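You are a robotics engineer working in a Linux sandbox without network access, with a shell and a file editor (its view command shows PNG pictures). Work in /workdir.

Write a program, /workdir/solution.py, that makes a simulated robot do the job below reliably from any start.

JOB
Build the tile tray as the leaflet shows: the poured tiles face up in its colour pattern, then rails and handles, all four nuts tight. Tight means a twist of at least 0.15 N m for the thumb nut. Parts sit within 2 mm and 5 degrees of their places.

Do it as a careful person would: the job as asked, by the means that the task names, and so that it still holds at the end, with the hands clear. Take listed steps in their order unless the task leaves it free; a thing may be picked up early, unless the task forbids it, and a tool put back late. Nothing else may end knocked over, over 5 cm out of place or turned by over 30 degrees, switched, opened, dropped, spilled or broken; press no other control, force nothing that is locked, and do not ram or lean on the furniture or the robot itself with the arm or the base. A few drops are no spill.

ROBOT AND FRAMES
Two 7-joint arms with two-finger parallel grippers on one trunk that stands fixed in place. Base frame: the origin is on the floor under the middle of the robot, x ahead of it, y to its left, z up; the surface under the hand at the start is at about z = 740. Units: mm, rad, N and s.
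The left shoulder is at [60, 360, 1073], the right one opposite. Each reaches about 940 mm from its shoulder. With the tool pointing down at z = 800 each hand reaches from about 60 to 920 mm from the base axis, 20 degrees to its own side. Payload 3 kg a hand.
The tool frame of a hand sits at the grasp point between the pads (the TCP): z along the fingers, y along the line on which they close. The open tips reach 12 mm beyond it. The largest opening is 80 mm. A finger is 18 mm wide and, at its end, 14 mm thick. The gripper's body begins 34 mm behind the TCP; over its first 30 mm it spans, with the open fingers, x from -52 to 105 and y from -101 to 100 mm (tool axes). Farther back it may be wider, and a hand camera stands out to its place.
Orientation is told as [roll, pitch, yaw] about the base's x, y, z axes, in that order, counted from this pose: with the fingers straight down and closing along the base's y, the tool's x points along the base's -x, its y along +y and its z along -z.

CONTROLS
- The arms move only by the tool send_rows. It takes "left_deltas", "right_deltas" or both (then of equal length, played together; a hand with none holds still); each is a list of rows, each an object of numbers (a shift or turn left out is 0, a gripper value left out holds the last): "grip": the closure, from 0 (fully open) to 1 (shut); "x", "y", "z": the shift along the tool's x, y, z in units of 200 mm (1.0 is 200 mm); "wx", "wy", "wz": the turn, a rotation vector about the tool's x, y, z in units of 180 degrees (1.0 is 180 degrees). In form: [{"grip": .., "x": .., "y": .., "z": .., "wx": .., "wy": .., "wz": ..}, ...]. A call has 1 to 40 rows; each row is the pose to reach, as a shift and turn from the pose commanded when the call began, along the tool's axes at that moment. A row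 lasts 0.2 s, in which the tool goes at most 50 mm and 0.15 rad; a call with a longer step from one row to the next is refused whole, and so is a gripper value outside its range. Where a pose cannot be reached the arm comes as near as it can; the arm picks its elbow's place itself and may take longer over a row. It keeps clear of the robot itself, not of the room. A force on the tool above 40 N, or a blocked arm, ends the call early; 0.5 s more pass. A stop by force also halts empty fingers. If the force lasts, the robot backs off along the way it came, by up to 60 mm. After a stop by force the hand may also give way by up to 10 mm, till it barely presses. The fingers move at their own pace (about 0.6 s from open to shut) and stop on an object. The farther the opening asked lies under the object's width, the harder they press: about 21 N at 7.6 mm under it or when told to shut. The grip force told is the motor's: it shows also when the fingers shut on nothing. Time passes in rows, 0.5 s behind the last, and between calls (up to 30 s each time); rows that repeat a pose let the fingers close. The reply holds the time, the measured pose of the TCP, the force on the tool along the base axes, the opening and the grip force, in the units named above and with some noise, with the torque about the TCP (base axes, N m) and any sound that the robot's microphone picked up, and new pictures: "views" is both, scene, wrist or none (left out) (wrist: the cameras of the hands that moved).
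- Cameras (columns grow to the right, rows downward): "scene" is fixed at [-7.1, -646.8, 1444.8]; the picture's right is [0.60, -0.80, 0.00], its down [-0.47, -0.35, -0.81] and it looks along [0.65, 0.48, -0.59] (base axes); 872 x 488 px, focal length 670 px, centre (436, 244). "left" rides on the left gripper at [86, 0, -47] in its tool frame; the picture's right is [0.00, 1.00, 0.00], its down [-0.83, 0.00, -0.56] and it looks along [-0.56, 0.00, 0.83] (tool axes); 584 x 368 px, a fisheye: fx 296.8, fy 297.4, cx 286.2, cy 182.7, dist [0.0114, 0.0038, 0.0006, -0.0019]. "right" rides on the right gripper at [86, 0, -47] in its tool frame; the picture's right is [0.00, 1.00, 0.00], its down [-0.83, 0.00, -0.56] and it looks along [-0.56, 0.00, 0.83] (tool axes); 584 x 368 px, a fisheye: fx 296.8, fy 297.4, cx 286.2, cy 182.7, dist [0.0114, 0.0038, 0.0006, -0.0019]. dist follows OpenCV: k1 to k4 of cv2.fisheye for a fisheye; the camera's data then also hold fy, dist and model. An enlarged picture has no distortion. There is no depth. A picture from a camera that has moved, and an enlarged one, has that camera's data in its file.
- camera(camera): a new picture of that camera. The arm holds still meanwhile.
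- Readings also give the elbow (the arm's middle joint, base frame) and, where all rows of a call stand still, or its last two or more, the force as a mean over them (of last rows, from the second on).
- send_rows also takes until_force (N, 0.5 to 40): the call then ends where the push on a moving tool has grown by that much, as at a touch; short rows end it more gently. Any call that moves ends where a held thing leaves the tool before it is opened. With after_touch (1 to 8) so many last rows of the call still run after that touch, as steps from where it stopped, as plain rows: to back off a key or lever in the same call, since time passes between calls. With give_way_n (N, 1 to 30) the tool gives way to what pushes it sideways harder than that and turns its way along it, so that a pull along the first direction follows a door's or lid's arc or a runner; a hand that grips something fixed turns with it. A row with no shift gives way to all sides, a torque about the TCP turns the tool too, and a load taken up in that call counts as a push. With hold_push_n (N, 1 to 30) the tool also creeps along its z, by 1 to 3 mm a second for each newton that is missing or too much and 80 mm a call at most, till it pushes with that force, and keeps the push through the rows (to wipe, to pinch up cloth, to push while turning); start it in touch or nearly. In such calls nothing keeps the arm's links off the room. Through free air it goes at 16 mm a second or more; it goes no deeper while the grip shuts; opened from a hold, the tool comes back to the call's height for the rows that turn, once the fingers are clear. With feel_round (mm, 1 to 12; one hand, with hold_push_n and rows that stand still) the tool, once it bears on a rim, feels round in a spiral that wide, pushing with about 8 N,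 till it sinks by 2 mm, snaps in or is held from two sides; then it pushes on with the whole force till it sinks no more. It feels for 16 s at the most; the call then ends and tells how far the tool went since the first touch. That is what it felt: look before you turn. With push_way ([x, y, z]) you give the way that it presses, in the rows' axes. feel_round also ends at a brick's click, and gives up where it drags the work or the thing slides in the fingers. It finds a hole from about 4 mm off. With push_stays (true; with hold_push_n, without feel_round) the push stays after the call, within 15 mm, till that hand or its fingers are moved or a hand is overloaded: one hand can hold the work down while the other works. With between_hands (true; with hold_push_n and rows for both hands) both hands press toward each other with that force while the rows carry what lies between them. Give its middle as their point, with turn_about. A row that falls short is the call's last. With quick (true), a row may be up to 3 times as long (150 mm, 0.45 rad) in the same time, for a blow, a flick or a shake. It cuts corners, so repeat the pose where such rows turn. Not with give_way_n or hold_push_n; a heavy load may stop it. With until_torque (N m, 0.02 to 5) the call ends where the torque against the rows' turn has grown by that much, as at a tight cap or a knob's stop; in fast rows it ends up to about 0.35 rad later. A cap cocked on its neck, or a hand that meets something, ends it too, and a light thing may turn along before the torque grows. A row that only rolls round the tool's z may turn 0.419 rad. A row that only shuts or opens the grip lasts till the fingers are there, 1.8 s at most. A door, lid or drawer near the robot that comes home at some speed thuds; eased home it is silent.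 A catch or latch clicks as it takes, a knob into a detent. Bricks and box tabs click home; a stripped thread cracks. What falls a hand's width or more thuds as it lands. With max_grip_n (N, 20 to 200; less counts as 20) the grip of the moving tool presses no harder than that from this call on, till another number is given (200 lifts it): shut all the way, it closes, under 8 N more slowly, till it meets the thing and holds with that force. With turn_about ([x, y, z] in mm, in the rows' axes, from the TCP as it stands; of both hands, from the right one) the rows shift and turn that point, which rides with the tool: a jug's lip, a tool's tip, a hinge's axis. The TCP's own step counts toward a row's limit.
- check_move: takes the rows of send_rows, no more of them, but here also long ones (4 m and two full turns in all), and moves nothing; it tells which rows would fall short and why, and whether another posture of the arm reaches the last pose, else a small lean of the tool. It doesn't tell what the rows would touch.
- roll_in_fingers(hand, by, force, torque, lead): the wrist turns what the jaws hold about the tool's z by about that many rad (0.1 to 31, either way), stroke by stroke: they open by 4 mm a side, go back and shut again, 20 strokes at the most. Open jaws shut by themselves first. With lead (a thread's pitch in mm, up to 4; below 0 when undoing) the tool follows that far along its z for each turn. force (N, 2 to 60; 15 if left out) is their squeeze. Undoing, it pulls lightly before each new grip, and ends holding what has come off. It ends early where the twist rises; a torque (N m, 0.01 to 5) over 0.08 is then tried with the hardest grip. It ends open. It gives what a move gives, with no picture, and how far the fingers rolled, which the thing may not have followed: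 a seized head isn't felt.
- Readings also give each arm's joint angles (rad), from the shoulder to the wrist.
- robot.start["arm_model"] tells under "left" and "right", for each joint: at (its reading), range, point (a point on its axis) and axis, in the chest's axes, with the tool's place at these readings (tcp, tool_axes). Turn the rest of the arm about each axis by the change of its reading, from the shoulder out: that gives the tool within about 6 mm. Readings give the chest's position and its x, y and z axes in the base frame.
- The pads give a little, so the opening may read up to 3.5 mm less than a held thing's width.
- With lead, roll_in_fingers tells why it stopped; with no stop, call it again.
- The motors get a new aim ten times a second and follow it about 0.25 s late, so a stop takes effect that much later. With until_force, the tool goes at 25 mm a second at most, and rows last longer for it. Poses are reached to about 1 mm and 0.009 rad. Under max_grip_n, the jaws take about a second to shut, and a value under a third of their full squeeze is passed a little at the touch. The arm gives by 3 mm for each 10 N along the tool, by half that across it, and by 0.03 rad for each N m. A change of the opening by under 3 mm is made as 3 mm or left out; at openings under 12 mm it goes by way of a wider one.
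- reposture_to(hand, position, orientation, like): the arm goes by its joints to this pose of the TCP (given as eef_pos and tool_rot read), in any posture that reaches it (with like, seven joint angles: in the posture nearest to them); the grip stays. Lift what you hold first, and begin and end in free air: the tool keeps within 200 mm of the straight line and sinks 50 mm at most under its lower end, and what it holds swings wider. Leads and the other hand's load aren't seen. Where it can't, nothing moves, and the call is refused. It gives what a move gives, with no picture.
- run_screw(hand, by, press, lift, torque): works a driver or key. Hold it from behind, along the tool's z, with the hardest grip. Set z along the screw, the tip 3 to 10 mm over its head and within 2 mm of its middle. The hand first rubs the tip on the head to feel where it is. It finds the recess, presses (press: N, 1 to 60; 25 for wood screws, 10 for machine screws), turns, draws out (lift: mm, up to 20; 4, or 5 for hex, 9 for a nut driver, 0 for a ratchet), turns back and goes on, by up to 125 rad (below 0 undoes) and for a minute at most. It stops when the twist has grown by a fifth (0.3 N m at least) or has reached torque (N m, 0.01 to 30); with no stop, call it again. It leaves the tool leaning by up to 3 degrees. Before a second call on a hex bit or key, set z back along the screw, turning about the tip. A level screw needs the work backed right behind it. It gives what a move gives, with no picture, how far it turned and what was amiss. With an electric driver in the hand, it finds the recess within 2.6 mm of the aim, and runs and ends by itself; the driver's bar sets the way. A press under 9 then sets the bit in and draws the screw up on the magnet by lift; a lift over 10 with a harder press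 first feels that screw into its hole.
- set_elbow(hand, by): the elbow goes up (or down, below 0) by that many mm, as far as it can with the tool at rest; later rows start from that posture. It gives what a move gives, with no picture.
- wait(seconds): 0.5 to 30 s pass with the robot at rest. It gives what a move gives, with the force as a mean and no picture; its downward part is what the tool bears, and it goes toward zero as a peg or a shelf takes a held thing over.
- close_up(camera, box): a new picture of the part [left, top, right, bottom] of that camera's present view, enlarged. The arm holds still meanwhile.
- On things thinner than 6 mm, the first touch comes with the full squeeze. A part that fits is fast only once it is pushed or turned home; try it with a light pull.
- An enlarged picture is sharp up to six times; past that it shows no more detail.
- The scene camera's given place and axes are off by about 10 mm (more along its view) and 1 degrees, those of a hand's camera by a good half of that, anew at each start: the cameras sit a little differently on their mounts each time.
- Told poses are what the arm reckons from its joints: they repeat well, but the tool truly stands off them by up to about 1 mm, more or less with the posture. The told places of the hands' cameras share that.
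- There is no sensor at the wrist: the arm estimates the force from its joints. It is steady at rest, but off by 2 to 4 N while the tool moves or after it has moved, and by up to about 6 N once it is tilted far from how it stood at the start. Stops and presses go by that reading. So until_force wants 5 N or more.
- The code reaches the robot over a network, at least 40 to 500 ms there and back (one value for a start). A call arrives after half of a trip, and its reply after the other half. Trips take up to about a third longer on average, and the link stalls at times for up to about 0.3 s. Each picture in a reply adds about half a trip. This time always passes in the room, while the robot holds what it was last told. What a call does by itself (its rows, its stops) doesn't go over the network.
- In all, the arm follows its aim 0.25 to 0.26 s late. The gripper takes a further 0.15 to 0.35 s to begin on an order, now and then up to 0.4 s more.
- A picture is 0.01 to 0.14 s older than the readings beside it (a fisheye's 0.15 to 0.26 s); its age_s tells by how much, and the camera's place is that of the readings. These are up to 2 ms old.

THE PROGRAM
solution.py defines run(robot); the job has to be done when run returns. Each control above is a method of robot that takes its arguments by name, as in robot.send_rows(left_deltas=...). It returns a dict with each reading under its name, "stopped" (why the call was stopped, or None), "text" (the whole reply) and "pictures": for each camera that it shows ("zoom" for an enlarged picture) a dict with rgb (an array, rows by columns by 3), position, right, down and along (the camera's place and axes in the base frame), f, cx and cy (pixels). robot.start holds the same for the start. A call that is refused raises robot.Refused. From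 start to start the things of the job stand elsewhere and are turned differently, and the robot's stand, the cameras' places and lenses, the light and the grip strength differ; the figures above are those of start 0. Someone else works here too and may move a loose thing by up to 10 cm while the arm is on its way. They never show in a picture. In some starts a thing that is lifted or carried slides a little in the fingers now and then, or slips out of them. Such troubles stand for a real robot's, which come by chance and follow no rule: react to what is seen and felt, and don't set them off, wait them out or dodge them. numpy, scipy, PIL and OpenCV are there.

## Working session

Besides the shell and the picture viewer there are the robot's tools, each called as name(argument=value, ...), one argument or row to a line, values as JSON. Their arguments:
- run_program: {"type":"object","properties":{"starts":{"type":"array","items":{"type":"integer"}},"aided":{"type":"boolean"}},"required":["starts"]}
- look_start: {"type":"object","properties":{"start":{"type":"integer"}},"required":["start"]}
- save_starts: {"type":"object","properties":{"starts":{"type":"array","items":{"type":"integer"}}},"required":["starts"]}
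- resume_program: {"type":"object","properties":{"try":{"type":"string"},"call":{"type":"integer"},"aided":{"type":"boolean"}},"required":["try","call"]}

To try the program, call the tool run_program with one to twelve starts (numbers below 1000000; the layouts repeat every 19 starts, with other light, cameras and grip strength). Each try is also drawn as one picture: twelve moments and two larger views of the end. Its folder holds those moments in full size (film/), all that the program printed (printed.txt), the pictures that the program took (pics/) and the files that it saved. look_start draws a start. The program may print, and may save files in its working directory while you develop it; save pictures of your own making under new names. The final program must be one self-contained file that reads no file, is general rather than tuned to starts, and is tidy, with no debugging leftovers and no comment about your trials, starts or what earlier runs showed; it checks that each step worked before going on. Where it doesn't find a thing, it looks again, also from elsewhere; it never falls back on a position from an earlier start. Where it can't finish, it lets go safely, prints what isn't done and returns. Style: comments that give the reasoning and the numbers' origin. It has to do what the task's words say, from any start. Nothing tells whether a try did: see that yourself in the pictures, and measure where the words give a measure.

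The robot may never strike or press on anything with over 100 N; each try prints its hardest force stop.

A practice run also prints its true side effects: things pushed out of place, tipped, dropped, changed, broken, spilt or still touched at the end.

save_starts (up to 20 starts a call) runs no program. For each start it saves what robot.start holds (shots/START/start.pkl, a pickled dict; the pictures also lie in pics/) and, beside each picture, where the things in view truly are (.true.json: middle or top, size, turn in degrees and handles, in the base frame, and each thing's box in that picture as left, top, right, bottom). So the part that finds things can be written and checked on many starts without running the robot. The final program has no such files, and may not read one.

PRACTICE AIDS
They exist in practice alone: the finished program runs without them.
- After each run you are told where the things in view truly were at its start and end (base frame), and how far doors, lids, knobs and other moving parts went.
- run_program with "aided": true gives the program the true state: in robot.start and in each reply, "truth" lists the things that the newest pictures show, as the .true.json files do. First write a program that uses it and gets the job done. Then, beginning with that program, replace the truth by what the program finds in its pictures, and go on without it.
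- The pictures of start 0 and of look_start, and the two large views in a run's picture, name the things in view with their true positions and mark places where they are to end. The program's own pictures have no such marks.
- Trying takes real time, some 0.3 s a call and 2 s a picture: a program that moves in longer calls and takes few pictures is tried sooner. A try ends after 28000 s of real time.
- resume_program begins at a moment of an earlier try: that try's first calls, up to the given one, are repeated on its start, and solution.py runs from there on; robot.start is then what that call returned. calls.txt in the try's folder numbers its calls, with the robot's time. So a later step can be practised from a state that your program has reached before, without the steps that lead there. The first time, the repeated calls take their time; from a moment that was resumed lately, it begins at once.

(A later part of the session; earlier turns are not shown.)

run_program(
  starts=[349,350,351,352,353,354,355,356,357,358,359,360],
)

```text
start 349: the program ran to its end; ended at 735 s after 537 calls; force stops 2, the hardest at 40 N; side effects: none; picture: runs/051_start349/film.png
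truly, at the start (base frame, mm): tray base middle [725.0, 16.0, 760.0], turned -83.0 degrees; poured tile middle [585.0, 506.0, 744.0], turned -41.0 degrees; poured tile middle [623.0, 309.0, 744.0], turned 24.0 degrees; poured tile middle [551.0, 404.0, 744.0], turned -84.0 degrees; poured tile middle [790.0, 469.0, 744.0], turned -145.0 degrees; poured tile middle [618.0, 204.0, 744.0], turned -63.0 degrees; poured tile middle [523.0, 144.0, 744.0], turned 129.0 degrees; poured tile middle [836.0, 244.0, 744.0], turned 46.0 degrees; poured tile middle [534.0, 288.0, 744.0], turned 9.0 degrees; poured tile middle [923.0, 332.0, 744.0], turned -78.0 degrees; poured tile middle [710.0, 248.0, 744.0], turned 53.0 degrees; poured tile middle [695.0, 424.0, 744.0], turned -80.0 degrees; poured tile middle [540.0, -25.0, 744.0], turned -120.0 degrees; side rail middle [675.0, -150.0, 748.0], turned 0.0 degrees; tray handle middle [876.0, -293.0, 758.0], turned -122.0 degrees; side rail middle [641.0, -206.0, 748.0], turned 9.0 degrees
truly, at the end (base frame, mm): tray base middle [611.0, -40.0, 760.0], turned -84.0 degrees; poured tile middle [566.0, -124.0, 756.0], turned -174.0 degrees; poured tile middle [560.0, -72.0, 756.0], turned -174.0 degrees; poured tile middle [608.0, -13.0, 756.0], turned -174.0 degrees; poured tile middle [550.0, 34.0, 756.0], turned 96.0 degrees; poured tile middle [618.0, -118.0, 756.0], turned 6.0 degrees; poured tile middle [555.0, -19.0, 756.0], turned -174.0 degrees; poured tile middle [836.0, 244.0, 744.0], turned 46.0 degrees; poured tile middle [534.0, 288.0, 744.0], turned 9.0 degrees; poured tile middle [923.0, 332.0, 744.0], turned -78.0 degrees; poured tile middle [614.0, -65.0, 756.0], turned 96.0 degrees; poured tile middle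 [646.0, 44.0, 760.0], turned -172.0 degrees; poured tile middle [541.0, -299.0, 744.0], turned -120.0 degrees; side rail middle [821.0, -361.0, 748.0], turned -30.0 degrees; tray handle middle [876.0, -293.0, 758.0], turned -122.0 degrees; side rail middle [641.0, -206.0, 748.0], turned 9.0 degrees
mishap at 1 magenta the fingers shut to 0.0 mm on a thing 48.0 mm wide
mishap at 1 magenta stopped in row 2 (left hand): the force on the tool passed its limit a
mishap at 7 magenta stopped in row 7 (left hand): the held thing left the tool; the comman
mishap at 7 magenta stopped in row 6 (left hand): the force on the tool passed its limit a
mishap at 7 magenta a part can't be gripped where it lies
mishap at 7 magenta a part can't be gripped where it lies
mishap at 7 magenta a part can't be gripped where it lies
mishap at 7 magenta a part can't be gripped where it lies
mishap at 7 magenta a part can't be gripped where it lies
mishap at 7 magenta a part can't be gripped where it lies
mishap at 7 magenta a part can't be gripped where it lies
mishap at 7 magenta a part can't be gripped where it lies
mishap at 7 magenta a part can't be gripped where it lies
mishap at 7 magenta a part can't be gripped where it lies
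mishap at 7 magenta a part can't be gripped where it lies
Not finished: a part can't be gripped where it lies. Still to be mounted: {'magenta': 2, 'purple': 1, 'teal': 1, 'orange': 1, 'rail': 2, 'handle': 2, 'nut': 4}
Traceback (most recent call last):
  File "solution.py", line 2287, in run
    job.fill(places[0])
    ~~~~~~~~^^^^^^^^^^^
  File "solution.py", line 2262, in fill
    raise Unfinished(trouble or "no way was found to bring the next part to its place")
<run_path>.Unfinished: a part can't be gripped where it lies

start 350: the program ran to its end; ended at 1618 s after 536 calls; force stops 0; side effects: none; picture: runs/051_start350/film.png
truly, at the start (base frame, mm): tray base middle [683.0, 53.0, 760.0], turned -81.0 degrees; poured tile middle [531.0, 559.0, 744.0], turned -33.0 degrees; poured tile middle [810.0, 395.0, 744.0], turned -44.0 degrees; poured tile middle [620.0, 441.0, 744.0], turned 70.0 degrees; poured tile middle [536.0, 370.0, 744.0], turned -134.0 degrees; poured tile middle [619.0, 555.0, 744.0], turned 115.0 degrees; poured tile middle [500.0, -26.0, 744.0], turned 94.0 degrees; poured tile middle [577.0, 277.0, 744.0], turned 171.0 degrees; poured tile middle [529.0, 460.0, 744.0], turned -160.0 degrees; poured tile middle [698.0, 437.0, 744.0], turned -72.0 degrees; poured tile middle [469.0, 231.0, 744.0], turned -99.0 degrees; poured tile middle [445.0, 442.0, 744.0], turned -64.0 degrees; poured tile middle [733.0, 317.0, 744.0], turned -8.0 degrees; side rail middle [590.0, -441.0, 748.0], turned 11.0 degrees; tray handle middle [547.0, -185.0, 758.0], turned -88.0 degrees; side rail middle [566.0, -132.0, 748.0], turned 180.0 degrees
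truly, at the end (base frame, mm): tray base middle [607.0, 40.0, 760.0], turned -82.0 degrees; poured tile middle [566.0, -46.0, 756.0], turned -172.0 degrees; poured tile middle [559.0, 6.0, 756.0], turned -82.0 degrees; poured tile middle [663.0, 21.0, 756.0], turned 98.0 degrees; poured tile middle [543.0, 111.0, 756.0], turned 98.0 degrees; poured tile middle [656.0, 73.0, 756.0], turned 8.0 degrees; poured tile middle [611.0, 14.0, 756.0], turned 8.0 degrees; poured tile middle [604.0, 66.0, 756.0], turned -172.0 degrees; poured tile middle [596.0, 118.0, 756.0], turned 97.0 degrees; poured tile middle [671.0, -32.0, 756.0], turned -172.0 degrees; poured tile middle [551.0, 58.0, 756.0], turned -82.0 degrees; poured tile middle [619.0, -39.0, 756.0], turned -172.0 degrees; poured tile middle [648.0, 126.0, 756.0], turned 8.0 degrees; side rail middle [515.0, 27.0, 760.0], turned 98.0 degrees; tray handle middle [625.0, -79.0, 786.0], turned -82.0 degrees; side rail middle [700.0, 53.0, 760.0], turned 98.0 degrees
mishap at 19 nut stopped in row 4 (right hand): the held thing left the tool; the comma

start 351: the program ran to its end; ended at 1609 s after 540 calls; force stops 1, the hardest at 40 N; side effects: none; picture: runs/051_start351/film.png
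truly, at the start (base frame, mm): tray base middle [645.0, -109.0, 760.0], turned -10.0 degrees; poured tile middle [618.0, 447.0, 744.0], turned 80.0 degrees; poured tile middle [671.0, 332.0, 744.0], turned -153.0 degrees; poured tile middle [525.0, 268.0, 744.0], turned 88.0 degrees; poured tile middle [589.0, 154.0, 744.0], turned -142.0 degrees; poured tile middle [475.0, 90.0, 744.0], turned -146.0 degrees; poured tile middle [738.0, 450.0, 744.0], turned 63.0 degrees; poured tile middle [696.0, 171.0, 744.0], turned 86.0 degrees; poured tile middle [536.0, 436.0, 744.0], turned -148.0 degrees; poured tile middle [483.0, 175.0, 744.0], turned -132.0 degrees; poured tile middle [671.0, 241.0, 744.0], turned 86.0 degrees; poured tile middle [586.0, 347.0, 744.0], turned 167.0 degrees; poured tile middle [805.0, 360.0, 744.0], turned 105.0 degrees; side rail middle [458.0, -109.0, 748.0], turned -91.0 degrees; tray handle middle [784.0, -361.0, 758.0], turned -89.0 degrees; side rail middle [754.0, -301.0, 748.0], turned 9.0 degrees
truly, at the end (base frame, mm): tray base middle [570.0, -82.0, 760.0], turned 2.0 degrees; poured tile middle [650.0, -133.0, 756.0], turned 91.0 degrees; poured tile middle [542.0, -30.0, 756.0], turned 92.0 degrees; poured tile middle [543.0, -82.0, 756.0], turned 2.0 degrees; poured tile middle [492.0, -137.0, 756.0], turned -179.0 degrees; poured tile middle [650.0, -80.0, 756.0], turned 2.0 degrees; poured tile middle [595.0, -28.0, 756.0], turned 92.0 degrees; poured tile middle [545.0, -135.0, 756.0], turned 92.0 degrees; poured tile middle [598.0, -134.0, 756.0], turned 91.0 degrees; poured tile middle [648.0, -27.0, 756.0], turned 2.0 degrees; poured tile middle [596.0, -81.0, 756.0], turned 2.0 degrees; poured tile middle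 [491.0, -84.0, 756.0], turned 91.0 degrees; poured tile middle [489.0, -31.0, 756.0], turned 91.0 degrees; side rail middle [573.0, -175.0, 760.0], turned -178.0 degrees; tray handle middle [451.0, -85.0, 786.0], turned 1.0 degrees; side rail middle [568.0, 11.0, 760.0], turned 2.0 degrees
mishap at 0 orange the part won't go into its place

start 352: the program ran to its end; ended at 2312 s after 812 calls; force stops 1, the hardest at 40 N; side effects: none; picture: runs/051_start352/film.png
truly, at the start (base frame, mm): tray base middle [758.0, 77.0, 760.0], turned -152.0 degrees; poured tile middle [826.0, 492.0, 744.0], turned -57.0 degrees; poured tile middle [814.0, 612.0, 744.0], turned -128.0 degrees; poured tile middle [674.0, 286.0, 744.0], turned 141.0 degrees; poured tile middle [720.0, 532.0, 744.0], turned 114.0 degrees; poured tile middle [569.0, 464.0, 744.0], turned -73.0 degrees; poured tile middle [578.0, 342.0, 744.0], turned 42.0 degrees; poured tile middle [772.0, 295.0, 744.0], turned 37.0 degrees; poured tile middle [547.0, 214.0, 744.0], turned 115.0 degrees; poured tile middle [547.0, 105.0, 744.0], turned -64.0 degrees; poured tile middle [903.0, 306.0, 744.0], turned -101.0 degrees; poured tile middle [630.0, 551.0, 744.0], turned -15.0 degrees; poured tile middle [659.0, 448.0, 744.0], turned -141.0 degrees; side rail middle [543.0, -107.0, 748.0], turned 88.0 degrees; tray handle middle [848.0, -404.0, 758.0], turned 75.0 degrees; side rail middle [757.0, -167.0, 748.0], turned 175.0 degrees
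truly, at the end (base frame, mm): tray base middle [661.0, 196.0, 760.0], turned -175.0 degrees; poured tile middle [744.0, 150.0, 756.0], turned -85.0 degrees; poured tile middle [692.0, 145.0, 756.0], turned 95.0 degrees; poured tile middle [687.0, 198.0, 756.0], turned 94.0 degrees; poured tile middle [735.0, 255.0, 756.0], turned 94.0 degrees; poured tile middle [582.0, 190.0, 756.0], turned -85.0 degrees; poured tile middle [683.0, 251.0, 756.0], turned -85.0 degrees; poured tile middle [634.0, 194.0, 756.0], turned -85.0 degrees; poured tile middle [630.0, 246.0, 756.0], turned 5.0 degrees; poured tile middle [586.0, 137.0, 756.0], turned -86.0 degrees; poured tile middle [639.0, 141.0, 756.0], turned 4.0 degrees; poured tile middle [740.0, 202.0, 756.0], turned 95.0 degrees; poured tile middle [577.0, 242.0, 756.0], turned -175.0 degrees; side rail middle [653.0, 288.0, 760.0], turned -175.0 degrees; tray handle middle [780.0, 206.0, 786.0], turned 4.0 degrees; side rail middle [668.0, 104.0, 760.0], turned -175.0 degrees
mishap at 0 orange the fingers shut to 0.0 mm on a thing 48.0 mm wide
mishap at 0 orange stopped in row 8 (left hand): the held thing left the tool; the comman
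mishap at 8 purple stopped in row 7 (right hand): the held thing left the tool; the comma
mishap at 19 nut stopped in row 3 (right hand): the held thing left the tool; the comma

start 353: the program ran to its end; ended at 1836 s after 539 calls; force stops 0; side effects: none; picture: runs/051_start353/film.png
truly, at the start (base frame, mm): tray base middle [578.0, 8.0, 760.0], turned 95.0 degrees; poured tile middle [791.0, 46.0, 744.0], turned -142.0 degrees; poured tile middle [596.0, 494.0, 744.0], turned -151.0 degrees; poured tile middle [572.0, 274.0, 744.0], turned 108.0 degrees; poured tile middle [677.0, 487.0, 744.0], turned 83.0 degrees; poured tile middle [471.0, 187.0, 744.0], turned 2.0 degrees; poured tile middle [662.0, 224.0, 744.0], turned 106.0 degrees; poured tile middle [558.0, 370.0, 744.0], turned -168.0 degrees; poured tile middle [736.0, 390.0, 744.0], turned -82.0 degrees; poured tile middle [804.0, 148.0, 744.0], turned 77.0 degrees; poured tile middle [464.0, 304.0, 744.0], turned 139.0 degrees; poured tile middle [510.0, 451.0, 744.0], turned -87.0 degrees; poured tile middle [797.0, 229.0, 744.0], turned 50.0 degrees; side rail middle [592.0, -162.0, 748.0], turned 0.0 degrees; tray handle middle [550.0, -286.0, 758.0], turned 85.0 degrees; side rail middle [558.0, -208.0, 748.0], turned 0.0 degrees
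truly, at the end (base frame, mm): tray base middle [576.0, 4.0, 760.0], turned 94.0 degrees; poured tile middle [624.0, 87.0, 756.0], turned -86.0 degrees; poured tile middle [581.0, -75.0, 756.0], turned 94.0 degrees; poured tile middle [578.0, -22.0, 756.0], turned 4.0 degrees; poured tile middle [518.0, 80.0, 756.0], turned 3.0 degrees; poured tile middle [525.0, -26.0, 756.0], turned -86.0 degrees; poured tile middle [521.0, 27.0, 756.0], turned 4.0 degrees; poured tile middle [631.0, -19.0, 756.0], turned 94.0 degrees; poured tile middle [571.0, 84.0, 756.0], turned -176.0 degrees; poured tile middle [634.0, -71.0, 756.0], turned 4.0 degrees; poured tile middle [574.0, 31.0, 756.0], turned -176.0 degrees; poured tile middle [627.0, 34.0, 756.0], turned -86.0 degrees; poured tile middle [528.0, -79.0, 756.0], turned 4.0 degrees; side rail middle [484.0, -2.0, 760.0], turned -86.0 degrees; tray handle middle [569.0, 123.0, 786.0], turned 93.0 degrees; side rail middle [669.0, 10.0, 760.0], turned -86.0 degrees
mishap at 4 magenta a part is no longer where it was: {'purple': 1}
mishap at 16 nut the fingers shut to 0.0 mm on a thing 20.8 mm wide

start 354: the program ran to its end; ended at 1839 s after 685 calls; force stops 1, the hardest at 40 N; side effects: none; picture: runs/051_start354/film.png
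truly, at the start (base frame, mm): tray base middle [687.0, 34.0, 760.0], turned -86.0 degrees; poured tile middle [654.0, 543.0, 744.0], turned -68.0 degrees; poured tile middle [572.0, 561.0, 744.0], turned -91.0 degrees; poured tile middle [526.0, 277.0, 744.0], turned -6.0 degrees; poured tile middle [837.0, 342.0, 744.0], turned -89.0 degrees; poured tile middle [530.0, 438.0, 744.0], turned -44.0 degrees; poured tile middle [518.0, 68.0, 744.0], turned 103.0 degrees; poured tile middle [736.0, 247.0, 744.0], turned 96.0 degrees; poured tile middle [680.0, 329.0, 744.0], turned 105.0 degrees; poured tile middle [792.0, 487.0, 744.0], turned 92.0 degrees; poured tile middle [489.0, 186.0, 744.0], turned -38.0 degrees; poured tile middle [458.0, 348.0, 744.0], turned -77.0 degrees; poured tile middle [690.0, 457.0, 744.0], turned -137.0 degrees; side rail middle [559.0, -148.0, 748.0], turned 9.0 degrees; tray handle middle [583.0, -337.0, 758.0], turned 0.0 degrees; side rail middle [625.0, -202.0, 748.0], turned 0.0 degrees
truly, at the end (base frame, mm): tray base middle [644.0, 39.0, 760.0], turned -85.0 degrees; poured tile middle [597.0, -45.0, 756.0], turned 95.0 degrees; poured tile middle [694.0, 70.0, 756.0], turned -175.0 degrees; poured tile middle [698.0, 17.0, 756.0], turned 5.0 degrees; poured tile middle [703.0, -36.0, 756.0], turned 5.0 degrees; poured tile middle [637.0, 118.0, 756.0], turned -175.0 degrees; poured tile middle [588.0, 61.0, 756.0], turned -175.0 degrees; poured tile middle [641.0, 65.0, 756.0], turned 5.0 degrees; poured tile middle [593.0, 8.0, 756.0], turned 5.0 degrees; poured tile middle [584.0, 113.0, 756.0], turned 5.0 degrees; poured tile middle [646.0, 12.0, 756.0], turned 5.0 degrees; poured tile middle [650.0, -41.0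, 756.0], turned -175.0 degrees; poured tile middle [689.0, 122.0, 756.0], turned 95.0 degrees; side rail middle [552.0, 31.0, 760.0], turned 95.0 degrees; tray handle middle [634.0, 158.0, 786.0], turned -85.0 degrees; side rail middle [736.0, 46.0, 760.0], turned -85.0 degrees
mishap at 0 orange the fingers shut to 0.0 mm on a thing 48.0 mm wide
mishap at 0 orange stopped in row 18 (left hand): the held thing left the tool; the comma
mishap at 1 magenta stopped in row 1 (left hand): the held thing left the tool; the comman
mishap at 3 purple stopped in row 2 (left hand): the force on the tool passed its limit a
mishap at 14 handle stopped in row 8 (right hand): the held thing left the tool; the comma
mishap at 16 nut the tray isn't where it was

start 355: the program ran to its end; ended at 2439 s after 722 calls; force stops 1, the hardest at 40 N; side effects: none; picture: runs/051_start355/film.png
truly, at the start (base frame, mm): tray base middle [552.0, 18.0, 760.0], turned -92.0 degrees; poured tile middle [527.0, 243.0, 744.0], turned -2.0 degrees; poured tile middle [386.0, 541.0, 744.0], turned -159.0 degrees; poured tile middle [417.0, 282.0, 744.0], turned 81.0 degrees; poured tile middle [604.0, 274.0, 744.0], turned -115.0 degrees; poured tile middle [536.0, 448.0, 744.0], turned -157.0 degrees; poured tile middle [372.0, 446.0, 744.0], turned -79.0 degrees; poured tile middle [387.0, 46.0, 744.0], turned 57.0 degrees; poured tile middle [595.0, 359.0, 744.0], turned 164.0 degrees; poured tile middle [651.0, 516.0, 744.0], turned 179.0 degrees; poured tile middle [381.0, 186.0, 744.0], turned 177.0 degrees; poured tile middle [441.0, 437.0, 744.0], turned 88.0 degrees; poured tile middle [814.0, 380.0, 744.0], turned 124.0 degrees; side rail middle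 [606.0, -410.0, 748.0], turned 162.0 degrees; tray handle middle [518.0, -261.0, 758.0], turned -81.0 degrees; side rail middle [487.0, -212.0, 748.0], turned 0.0 degrees
truly, at the end (base frame, mm): tray base middle [471.0, 2.0, 760.0], turned -86.0 degrees; poured tile middle [424.0, -81.0, 756.0], turned -86.0 degrees; poured tile middle [522.0, 32.0, 756.0], turned 94.0 degrees; poured tile middle [469.0, 29.0, 756.0], turned 94.0 degrees; poured tile middle [530.0, -73.0, 756.0], turned -86.0 degrees; poured tile middle [465.0, 81.0, 756.0], turned 94.0 degrees; poured tile middle [526.0, -20.0, 756.0], turned 94.0 degrees; poured tile middle [417.0, 25.0, 756.0], turned -176.0 degrees; poured tile middle [420.0, -28.0, 756.0], turned -176.0 degrees; poured tile middle [413.0, 77.0, 756.0], turned 94.0 degrees; poured tile middle [473.0, -24.0, 756.0], turned 94.0 degrees; poured tile middle [477.0, -77.0, 756.0], turned 4.0 degrees; poured tile middle [518.0, 85.0, 756.0], turned 4.0 degrees; side rail middle [565.0, 8.0, 760.0], turned 94.0 degrees; tray handle middle [481.0, -117.0, 786.0], turned -86.0 degrees; side rail middle [378.0, -5.0, 760.0], turned 94.0 degrees
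mishap at 0 orange the fingers shut to 0.0 mm on a thing 48.0 mm wide
mishap at 9 teal stopped in row 4 (left hand): the held thing left the tool; the comman
mishap at 9 teal stopped in row 7 (left hand): the held thing left the tool; the comman
mishap at 12 rail stopped in row 4 (right hand): the held thing left the tool; the comma
mishap at 12 rail the part won't go into its place
mishap at 16 nut stopped in row 5 (right hand): the held thing left the tool; the comma

start 356: the program ran to its end; ended at 1839 s after 601 calls; force stops 1, the hardest at 40 N; side effects: none; picture: runs/051_start356/film.png
truly, at the start (base frame, mm): tray base middle [583.0, -10.0, 760.0], turned -91.0 degrees; poured tile middle [449.0, 230.0, 744.0], turned 62.0 degrees; poured tile middle [532.0, 331.0, 744.0], turned -9.0 degrees; poured tile middle [407.0, -13.0, 744.0], turned 94.0 degrees; poured tile middle [603.0, 202.0, 744.0], turned -14.0 degrees; poured tile middle [693.0, 172.0, 744.0], turned 105.0 degrees; poured tile middle [704.0, 279.0, 744.0], turned 105.0 degrees; poured tile middle [742.0, -4.0, 744.0], turned 115.0 degrees; poured tile middle [428.0, 399.0, 744.0], turned 19.0 degrees; poured tile middle [776.0, 471.0, 744.0], turned -27.0 degrees; poured tile middle [547.0, 407.0, 744.0], turned -123.0 degrees; poured tile middle [498.0, 545.0, 744.0], turned -1.0 degrees; poured tile middle [800.0, 302.0, 744.0], turned 180.0 degrees; side rail middle [597.0, -212.0, 748.0], turned -2.0 degrees; tray handle middle [520.0, -329.0, 758.0], turned -112.0 degrees; side rail middle [575.0, -252.0, 748.0], turned 0.0 degrees
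truly, at the end (base frame, mm): tray base middle [583.0, -13.0, 760.0], turned -91.0 degrees; poured tile middle [528.0, -92.0, 756.0], turned 89.0 degrees; poured tile middle [585.0, 66.0, 756.0], turned -1.0 degrees; poured tile middle [582.0, -40.0, 756.0], turned 89.0 degrees; poured tile middle [532.0, 67.0, 756.0], turned -1.0 degrees; poured tile middle [529.0, -38.0, 756.0], turned -1.0 degrees; poured tile middle [583.0, 13.0, 756.0], turned -1.0 degrees; poured tile middle [635.0, -41.0, 756.0], turned 179.0 degrees; poured tile middle [636.0, 12.0, 756.0], turned -91.0 degrees; poured tile middle [634.0, -94.0, 756.0], turned -1.0 degrees; poured tile middle [530.0, 14.0, 756.0], turned -91.0 degrees; poured tile middle [581.0, -93.0, 756.0], turned -91.0 degrees; poured tile middle [638.0, 65.0, 756.0], turned 179.0 degrees; side rail middle [676.0, -15.0, 760.0], turned 89.0 degrees; tray handle middle [586.0, 106.0, 786.0], turned -92.0 degrees; side rail middle [490.0, -12.0, 760.0], turned 89.0 degrees
mishap at 2 teal stopped in row 4 (left hand): the held thing left the tool; the comman
mishap at 3 purple stopped in row 7 (left hand): the held thing left the tool; the comman
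solution.py:1856: RuntimeWarning: invalid value encountered in arccos
  note('pick', thing.kind, arm.name, thing.pose[:3, 3], 'cost', grip.cost, 'lean', np.degrees(np.arccos(-way[2, 2])), 'swing', arm.swing)  # dbg
mishap at 9 teal the fingers met something on their way down
mishap at 14 handle stopped in row 8 (right hand): the held thing left the tool; the comma

start 357: the program ran to its end; ended at 1913 s after 518 calls; force stops 0; side effects: none; picture: runs/051_start357/film.png
truly, at the start (base frame, mm): tray base middle [645.0, -20.0, 760.0], turned -90.0 degrees; poured tile middle [599.0, 201.0, 744.0], turned -86.0 degrees; poured tile middle [546.0, 515.0, 744.0], turned -23.0 degrees; poured tile middle [783.0, 479.0, 744.0], turned 100.0 degrees; poured tile middle [508.0, 390.0, 744.0], turned 19.0 degrees; poured tile middle [791.0, 51.0, 744.0], turned -5.0 degrees; poured tile middle [480.0, 272.0, 744.0], turned -101.0 degrees; poured tile middle [469.0, 196.0, 744.0], turned -119.0 degrees; poured tile middle [639.0, 501.0, 744.0], turned 85.0 degrees; poured tile middle [922.0, 260.0, 744.0], turned 163.0 degrees; poured tile middle [467.0, 101.0, 744.0], turned -14.0 degrees; poured tile middle [630.0, 383.0, 744.0], turned -130.0 degrees; poured tile middle [698.0, 238.0, 744.0], turned -141.0 degrees; side rail middle [630.0, -189.0, 748.0], turned -175.0 degrees; tray handle middle [711.0, -297.0, 758.0], turned -84.0 degrees; side rail middle [625.0, -252.0, 748.0], turned 0.0 degrees
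truly, at the end (base frame, mm): tray base middle [644.0, -22.0, 760.0], turned -89.0 degrees; poured tile middle [592.0, -102.0, 756.0], turned -179.0 degrees; poured tile middle [643.0, 57.0, 756.0], turned 1.0 degrees; poured tile middle [697.0, -48.0, 756.0], turned 1.0 degrees; poured tile middle [590.0, 57.0, 756.0], turned -89.0 degrees; poured tile middle [697.0, 5.0, 756.0], turned -89.0 degrees; poured tile middle [643.0, 4.0, 756.0], turned -89.0 degrees; poured tile middle [644.0, -48.0, 756.0], turned -89.0 degrees; poured tile middle [645.0, -102.0, 756.0], turned 91.0 degrees; poured tile middle [698.0, -101.0, 756.0], turned 91.0 degrees; poured tile middle [591.0, 4.0, 756.0], turned 1.0 degrees; poured tile middle [591.0, -49.0, 756.0], turned -89.0 degrees; poured tile middle [696.0, 58.0, 756.0], turned -89.0 degrees; side rail middle [737.0, -21.0, 760.0], turned -89.0 degrees; tray handle middle [646.0, -141.0, 786.0], turned -90.0 degrees; side rail middle [551.0, -24.0, 760.0], turned 91.0 degrees

start 358: the program ran to its end; ended at 2178 s after 680 calls; force stops 1, the hardest at 40 N; side effects: none; picture: runs/051_start358/film.png
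truly, at the start (base frame, mm): tray base middle [665.0, 82.0, 760.0], turned 171.0 degrees; poured tile middle [527.0, 378.0, 744.0], turned -2.0 degrees; poured tile middle [637.0, 353.0, 744.0], turned -56.0 degrees; poured tile middle [546.0, 613.0, 744.0], turned -151.0 degrees; poured tile middle [694.0, 458.0, 744.0], turned 125.0 degrees; poured tile middle [471.0, 174.0, 744.0], turned -7.0 degrees; poured tile middle [641.0, 611.0, 744.0], turned -106.0 degrees; poured tile middle [559.0, 257.0, 744.0], turned 138.0 degrees; poured tile middle [701.0, 262.0, 744.0], turned -70.0 degrees; poured tile middle [780.0, 327.0, 744.0], turned 121.0 degrees; poured tile middle [881.0, 494.0, 744.0], turned -16.0 degrees; poured tile middle [514.0, 456.0, 744.0], turned -89.0 degrees; poured tile middle [786.0, 452.0, 744.0], turned -173.0 degrees; side rail middle [475.0, -115.0, 748.0], turned 87.0 degrees; tray handle middle [699.0, -172.0, 758.0], turned -83.0 degrees; side rail middle [683.0, -107.0, 748.0], turned 179.0 degrees
truly, at the end (base frame, mm): tray base middle [581.0, -24.0, 760.0], turned 171.0 degrees; poured tile middle [652.0, -89.0, 756.0], turned -9.0 degrees; poured tile middle [503.0, -12.0, 756.0], turned -99.0 degrees; poured tile middle [556.0, -20.0, 756.0], turned 81.0 degrees; poured tile middle [495.0, -64.0, 756.0], turned 81.0 degrees; poured tile middle [599.0, -81.0, 756.0], turned -9.0 degrees; poured tile middle [608.0, -28.0, 756.0], turned -99.0 degrees; poured tile middle [547.0, -72.0, 756.0], turned 171.0 degrees; poured tile middle [660.0, -37.0, 756.0], turned -99.0 degrees; poured tile middle [669.0, 16.0, 756.0], turned 81.0 degrees; poured tile middle [616.0, 24.0, 756.0], turned -9.0 degrees; poured tile middle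 [564.0, 33.0, 756.0], turned -99.0 degrees; poured tile middle [512.0, 41.0, 756.0], turned 81.0 degrees; side rail middle [597.0, 68.0, 760.0], turned -9.0 degrees; tray handle middle [700.0, -43.0, 786.0], turned -9.0 degrees; side rail middle [566.0, -116.0, 760.0], turned 171.0 degrees
mishap at 6 teal stopped in row 4 (left hand): the held thing left the tool; the comman
mishap at 10 magenta stopped in row 4 (left hand): the held thing left the tool; the comman
mishap at 11 orange there is no room for the fingers
mishap at 16 nut stopped in row 4 (right hand): the held thing left the tool; the comma
mishap at 16 nut stopped in row 8 (right hand): the held thing left the tool; the comma

start 359: the program ran to its end; ended at 1806 s after 567 calls; force stops 0; side effects: none; picture: runs/051_start359/film.png
truly, at the start (base frame, mm): tray base middle [723.0, 72.0, 760.0], turned -95.0 degrees; poured tile middle [897.0, 493.0, 744.0], turned -110.0 degrees; poured tile middle [581.0, 552.0, 744.0], turned -82.0 degrees; poured tile middle [622.0, 469.0, 744.0], turned -115.0 degrees; poured tile middle [916.0, 301.0, 744.0], turned -65.0 degrees; poured tile middle [567.0, 180.0, 744.0], turned 2.0 degrees; poured tile middle [576.0, 259.0, 744.0], turned -34.0 degrees; poured tile middle [511.0, 7.0, 744.0], turned 79.0 degrees; poured tile middle [787.0, 450.0, 744.0], turned 84.0 degrees; poured tile middle [750.0, 295.0, 744.0], turned 23.0 degrees; poured tile middle [520.0, 335.0, 744.0], turned -173.0 degrees; poured tile middle [508.0, 476.0, 744.0], turned -12.0 degrees; poured tile middle [662.0, 376.0, 744.0], turned 135.0 degrees; side rail middle [675.0, -100.0, 748.0], turned 0.0 degrees; tray handle middle [733.0, -403.0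, 758.0], turned -9.0 degrees; side rail middle [616.0, -149.0, 748.0], turned -173.0 degrees
truly, at the end (base frame, mm): tray base middle [620.0, 78.0, 760.0], turned -72.0 degrees; poured tile middle [646.0, 170.0, 756.0], turned -162.0 degrees; poured tile middle [595.0, 154.0, 756.0], turned -162.0 degrees; poured tile middle [678.0, 69.0, 756.0], turned -72.0 degrees; poured tile middle [695.0, 19.0, 756.0], turned -162.0 degrees; poured tile middle [577.0, 37.0, 756.0], turned -72.0 degrees; poured tile middle [561.0, 87.0, 756.0], turned 18.0 degrees; poured tile middle [612.0, 103.0, 756.0], turned 108.0 degrees; poured tile middle [662.0, 120.0, 756.0], turned 108.0 degrees; poured tile middle [545.0, 138.0, 756.0], turned -72.0 degrees; poured tile middle [628.0, 53.0, 756.0], turned 108.0 degrees; poured tile middle [644.0, 2.0, 756.0], turned 18.0 degrees; poured tile middle [593.0, -14.0, 756.0], turned 18.0 degrees; side rail middle [531.0, 49.0, 760.0], turned -72.0 degrees; tray handle middle [656.0, -36.0, 786.0], turned -72.0 degrees; side rail middle [709.0, 107.0, 760.0], turned 108.0 degrees

start 360: the program ran to its end; ended at 1957 s after 648 calls; force stops 0; side effects: none; picture: runs/051_start360/film.png
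truly, at the start (base frame, mm): tray base middle [630.0, 134.0, 760.0], turned -95.0 degrees; poured tile middle [803.0, 351.0, 744.0], turned 101.0 degrees; poured tile middle [870.0, 433.0, 744.0], turned 78.0 degrees; poured tile middle [492.0, 671.0, 744.0], turned 61.0 degrees; poured tile middle [540.0, 485.0, 744.0], turned 156.0 degrees; poured tile middle [471.0, 181.0, 744.0], turned 11.0 degrees; poured tile middle [863.0, 514.0, 744.0], turned 130.0 degrees; poured tile middle [464.0, 79.0, 744.0], turned -179.0 degrees; poured tile middle [508.0, 333.0, 744.0], turned 8.0 degrees; poured tile middle [672.0, 349.0, 744.0], turned 177.0 degrees; poured tile middle [738.0, 436.0, 744.0], turned -23.0 degrees; poured tile middle [458.0, 470.0, 744.0], turned 43.0 degrees; poured tile middle [767.0, 594.0, 744.0], turned 92.0 degrees; side rail middle [667.0, -33.0, 748.0], turned -2.0 degrees; tray handle middle [605.0, -255.0, 758.0], turned 91.0 degrees; side rail middle [598.0, -119.0, 748.0], turned -4.0 degrees
truly, at the end (base frame, mm): tray base middle [627.0, 132.0, 760.0], turned -95.0 degrees; poured tile middle [687.0, 206.0, 756.0], turned 85.0 degrees; poured tile middle [682.0, 154.0, 756.0], turned -5.0 degrees; poured tile middle [629.0, 158.0, 756.0], turned -95.0 degrees; poured tile middle [581.0, 215.0, 756.0], turned 175.0 degrees; poured tile middle [572.0, 110.0, 756.0], turned -95.0 degrees; poured tile middle [677.0, 101.0, 756.0], turned 85.0 degrees; poured tile middle [576.0, 163.0, 756.0], turned 85.0 degrees; poured tile middle [620.0, 53.0, 756.0], turned -95.0 degrees; poured tile middle [673.0, 48.0, 756.0], turned 175.0 degrees; poured tile middle [624.0, 105.0, 756.0], turned -5.0 degrees; poured tile middle [634.0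, 211.0, 756.0], turned -95.0 degrees; poured tile middle [567.0, 57.0, 756.0], turned -5.0 degrees; side rail middle [719.0, 125.0, 760.0], turned -95.0 degrees; tray handle middle [638.0, 251.0, 786.0], turned -95.0 degrees; side rail middle [534.0, 140.0, 760.0], turned -95.0 degrees
mishap at 0 orange stopped in row 7 (left hand): the held thing left the tool; the comman
mishap at 3 purple stopped in row 4 (left hand): the held thing left the tool; the comman
mishap at 9 teal stopped in row 4 (left hand): the held thing left the tool; the comman
mishap at 15 handle stopped in row 4 (left hand): the held thing left the tool; the comman
mishap at 18 nut stopped in row 5 (left hand): the held thing left the tool; the comman
```

```bash
cd /workdir; ls; ls dev src; wc -l src/*; tail -60 runs/051_start349/trace.txt
```

```text
dev
pics
runs
shots
solution.py
src
start0
view
dev:
bak
build.py
cases.py
common.py
dims.py
e1.py
e2.py
e3.py
ed.py
held.py
heldcases.py
layouts.pkl
lib.py
m006.pkl
m3.py
mock.py
mock2.py
mont.py
nuts.py
parts0.py
parts1.py
plan.py
py
rec.py
sv.py
tr.sh
vx.py
x10.py
x11.py
x12.py
x13.py
x14.py
x15.py
x4.py
x5.py
x6.py
x7.py
x8.py
x9.py
xcal.py
xlib.py

src:
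0_head.py
a_geometry.py
b_parts.py
c_camera.py
d_table.py
e_arm.py
f_plan.py
g_job.py
    44 src/0_head.py
   149 src/a_geometry.py
   137 src/b_parts.py
   240 src/c_camera.py
   370 src/d_table.py
   234 src/e_arm.py
   369 src/f_plan.py
   750 src/g_job.py
  2293 total
493 wait secon=0.5 (4.7) 669.7 [470.0, -270.9, 1069.7] [0.002, 0.248, 0.002] [-1.1, -0.9, -1.3] 13.5 0.1
494 wait secon=0.5 (0.9) 670.8 [470.0, -270.9, 1069.7] [0.002, 0.248, 0.002] [-1.2, -0.9, -1.3] 13.5 0.1
495 send_rows right=7 (1.7) 673.1 [700.0, -249.2, 1069.2] [-0.002, 0.105, 0.001] [-1.1, 0.3, -0.6] 13.5 0.0
496 camera camer=right (1.6)
497 send_rows right=6 (1.3) 675.1 [599.5, -429.9, 1070.7] [0.002, 0.198, -0.004] [-0.7, 0.0, -3.0] 13.5 0.0
498 camera camer=right (1.2)
499 send_rows right=6 (1.4) 677.3 [469.8, -270.0, 1069.7] [-0.003, 0.246, 0.0] [0.9, 0.7, 0.3] 13.5 0.0
500 camera camer=right (1.5)
501 send_rows right=9 (1.7) 679.9 [640.4, -540.3, 1069.3] [0.0, 0.002, 0.003] [-0.1, 1.2, -3.3] 13.5 0.1
502 send_rows left_=8 (1.6) 682.2 [700.0, 249.7, 1069.2] [0.005, 0.103, -0.004] [-0.9, -0.8, -2.6] 13.8 0.1
503 camera camer=left (1.1)
504 send_rows left_=6 (1.9) 684.3 [599.7, 430.2, 1069.7] [0.0, 0.202, 0.007] [0.6, -0.3, -2.2] 13.8 0.0
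505 camera camer=left (1.2)
506 send_rows left_=6 (2.0) 686.3 [469.9, 269.4, 1070.0] [0.0, 0.248, 0.005] [0.9, -2.1, -1.1] 13.8 0.0
507 camera camer=left (1.2)
##     confirm magenta [644.68  42.21 755.25] 0.23 0.87 1.00 1.00
## survey True {}
## checkpoint 507 real 751
## !!! MISHAP a part can't be gripped where it lies
508 wait secon=0.5 (2.2) 689.6 [640.0, -540.0, 1069.7] [0.002, -0.002, 0.004] [-0.5, 2.0, -2.9] 13.5 0.2
509 wait secon=0.5 (0.5) 690.7 [640.0, -540.0, 1069.7] [0.002, -0.002, 0.004] [-0.3, 1.9, -2.9] 13.5 0.1
510 send_rows left_=7 (1.2) 693.0 [699.3, 248.5, 1069.5] [0.003, 0.103, -0.003] [-0.7, -0.9, -2.5] 13.8 0.0
511 camera camer=left (1.2)
512 send_rows left_=6 (1.9) 695.0 [600.8, 429.9, 1070.6] [0.002, 0.194, 0.0] [-0.6, -0.7, 0.2] 13.8 0.2
513 camera camer=left (1.5)
514 send_rows left_=6 (2.0) 697.1 [469.2, 270.1, 1070.4] [0.0, 0.25, -0.005] [-0.9, -1.4, -2.6] 13.8 0.1
515 camera camer=left (1.2)
516 send_rows left_=9 (1.7) 699.8 [641.1, 540.7, 1069.3] [-0.002, 0.002, -0.002] [-1.3, -1.9, -3.3] 13.8 0.1
517 send_rows right=8 (2.1) 702.2 [701.1, -250.0, 1069.6] [-0.005, 0.101, -0.007] [-1.9, -0.7, -1.8] 13.5 0.0
518 camera camer=right (1.2)
519 send_rows right=6 (1.1) 704.3 [600.9, -430.3, 1069.9] [0.0, 0.201, 0.0] [-1.0, 1.8, 0.0] 13.5 0.0
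520 camera camer=right (1.7)
521 send_rows right=6 (2.0) 706.4 [470.2, -269.7, 1069.6] [-0.004, 0.249, -0.002] [0.4, -0.7, -1.3] 13.5 0.0
522 camera camer=right (1.5)
##     confirm magenta [645.9   42.27 755.23] 0.17 0.92 1.00 1.00
## survey True {}
## checkpoint 522 real 776
## drag magenta left [645.9   42.27 755.23] [  3.84 -29.75   0.  ] cost 0.00
523 send_rows right=11 (3.7) 712.0 [660.9, 43.9, 838.9] [0.003, 0.0, 0.124] [-1.8, 0.6, -1.1] 79.9 0.1
524 close_up camer=right box=[99, 24, 474, 253] (1.0)
525 send_rows right=15 (4.1) 716.1 [640.6, -539.9, 1069.5] [0.003, 0.0, 0.001] [-2.2, -1.5, -0.1] 79.9 0.1
526 send_rows left_=14 (3.5) 719.5 [645.8, 41.9, 849.7] [0.0, 0.0, 0.257] [1.6, -0.6, -1.1] 79.9 0.1
527 camera camer=left (1.5)
##     confirm magenta [644.47  43.2  755.82] 0.15 0.84 1.00 1.00
528 close_up camer=left box=[222, 108, 371, 231] (1.4)
##     confirm magenta [644.29  43.46 754.62] 0.14 0.68 1.00 0.97
##   part True [644.29  43.46 754.62] 7.78 moved [-1.62  1.19 -0.61]
529 send_rows left_=1 (1.6) 721.6 [646.7, 42.1, 850.4] [-0.002, 0.0, 0.257] [2.7, -0.8, -0.6] 0.0 29.8
530 send_rows left_=3 (1.0) 722.8 [645.8, 43.1, 785.2] [-0.002, 0.0, 0.257] [-1.0, -2.0, -0.8] 0.0 29.1
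531 send_rows left_=9 until=6 (2.0) 724.6 [645.5, 43.3, 779.2] [-0.002, 0.0, 0.257] [-0.8, -0.7, -1.3] 0.0 29.5 stopped in row 6 (left hand): the force on the tool changed by as much as was asked; the commanded pose now lies on the row's line, as far along as the tool got
532 send_rows left_=6 (2.7) 726.4 [650.2, 17.0, 778.8] [0.007, 0.002, 0.256] [-3.6, 9.1, 9.0] 0.0 29.4
533 send_rows left_=4 (1.3) 727.8 [648.7, 14.3, 855.7] [-0.002, 0.0, 0.257] [0.9, -2.8, -1.7] 0.0 29.7
534 send_rows left_=1 (1.2) 729.2 [648.6, 14.2, 855.3] [-0.002, 0.0, 0.257] [0.6, -2.7, -1.9] 79.7 0.0
535 camera camer=left (1.4)
##     confirm magenta [647.22  13.89 758.58] 0.18 0.25 1.00 0.40
##     confirm magenta [646.48  43.67 754.63] 0.14 0.82 1.00 1.00
## checkpoint 535 real 804
## !!! MISHAP a part can't be gripped where it lies
536 send_rows left_=14 (3.7) 733.4 [637.1, 539.0, 1067.2] [-0.002, 0.0, 0.005] [1.4, -1.9, -3.8] 79.7 0.2
537 send_rows right=2 (1.2) 734.5 [640.7, -539.8, 1069.2] [0.002, 0.0, 0.001] [0.3, 1.4, -1.9] 79.9 0.0
```

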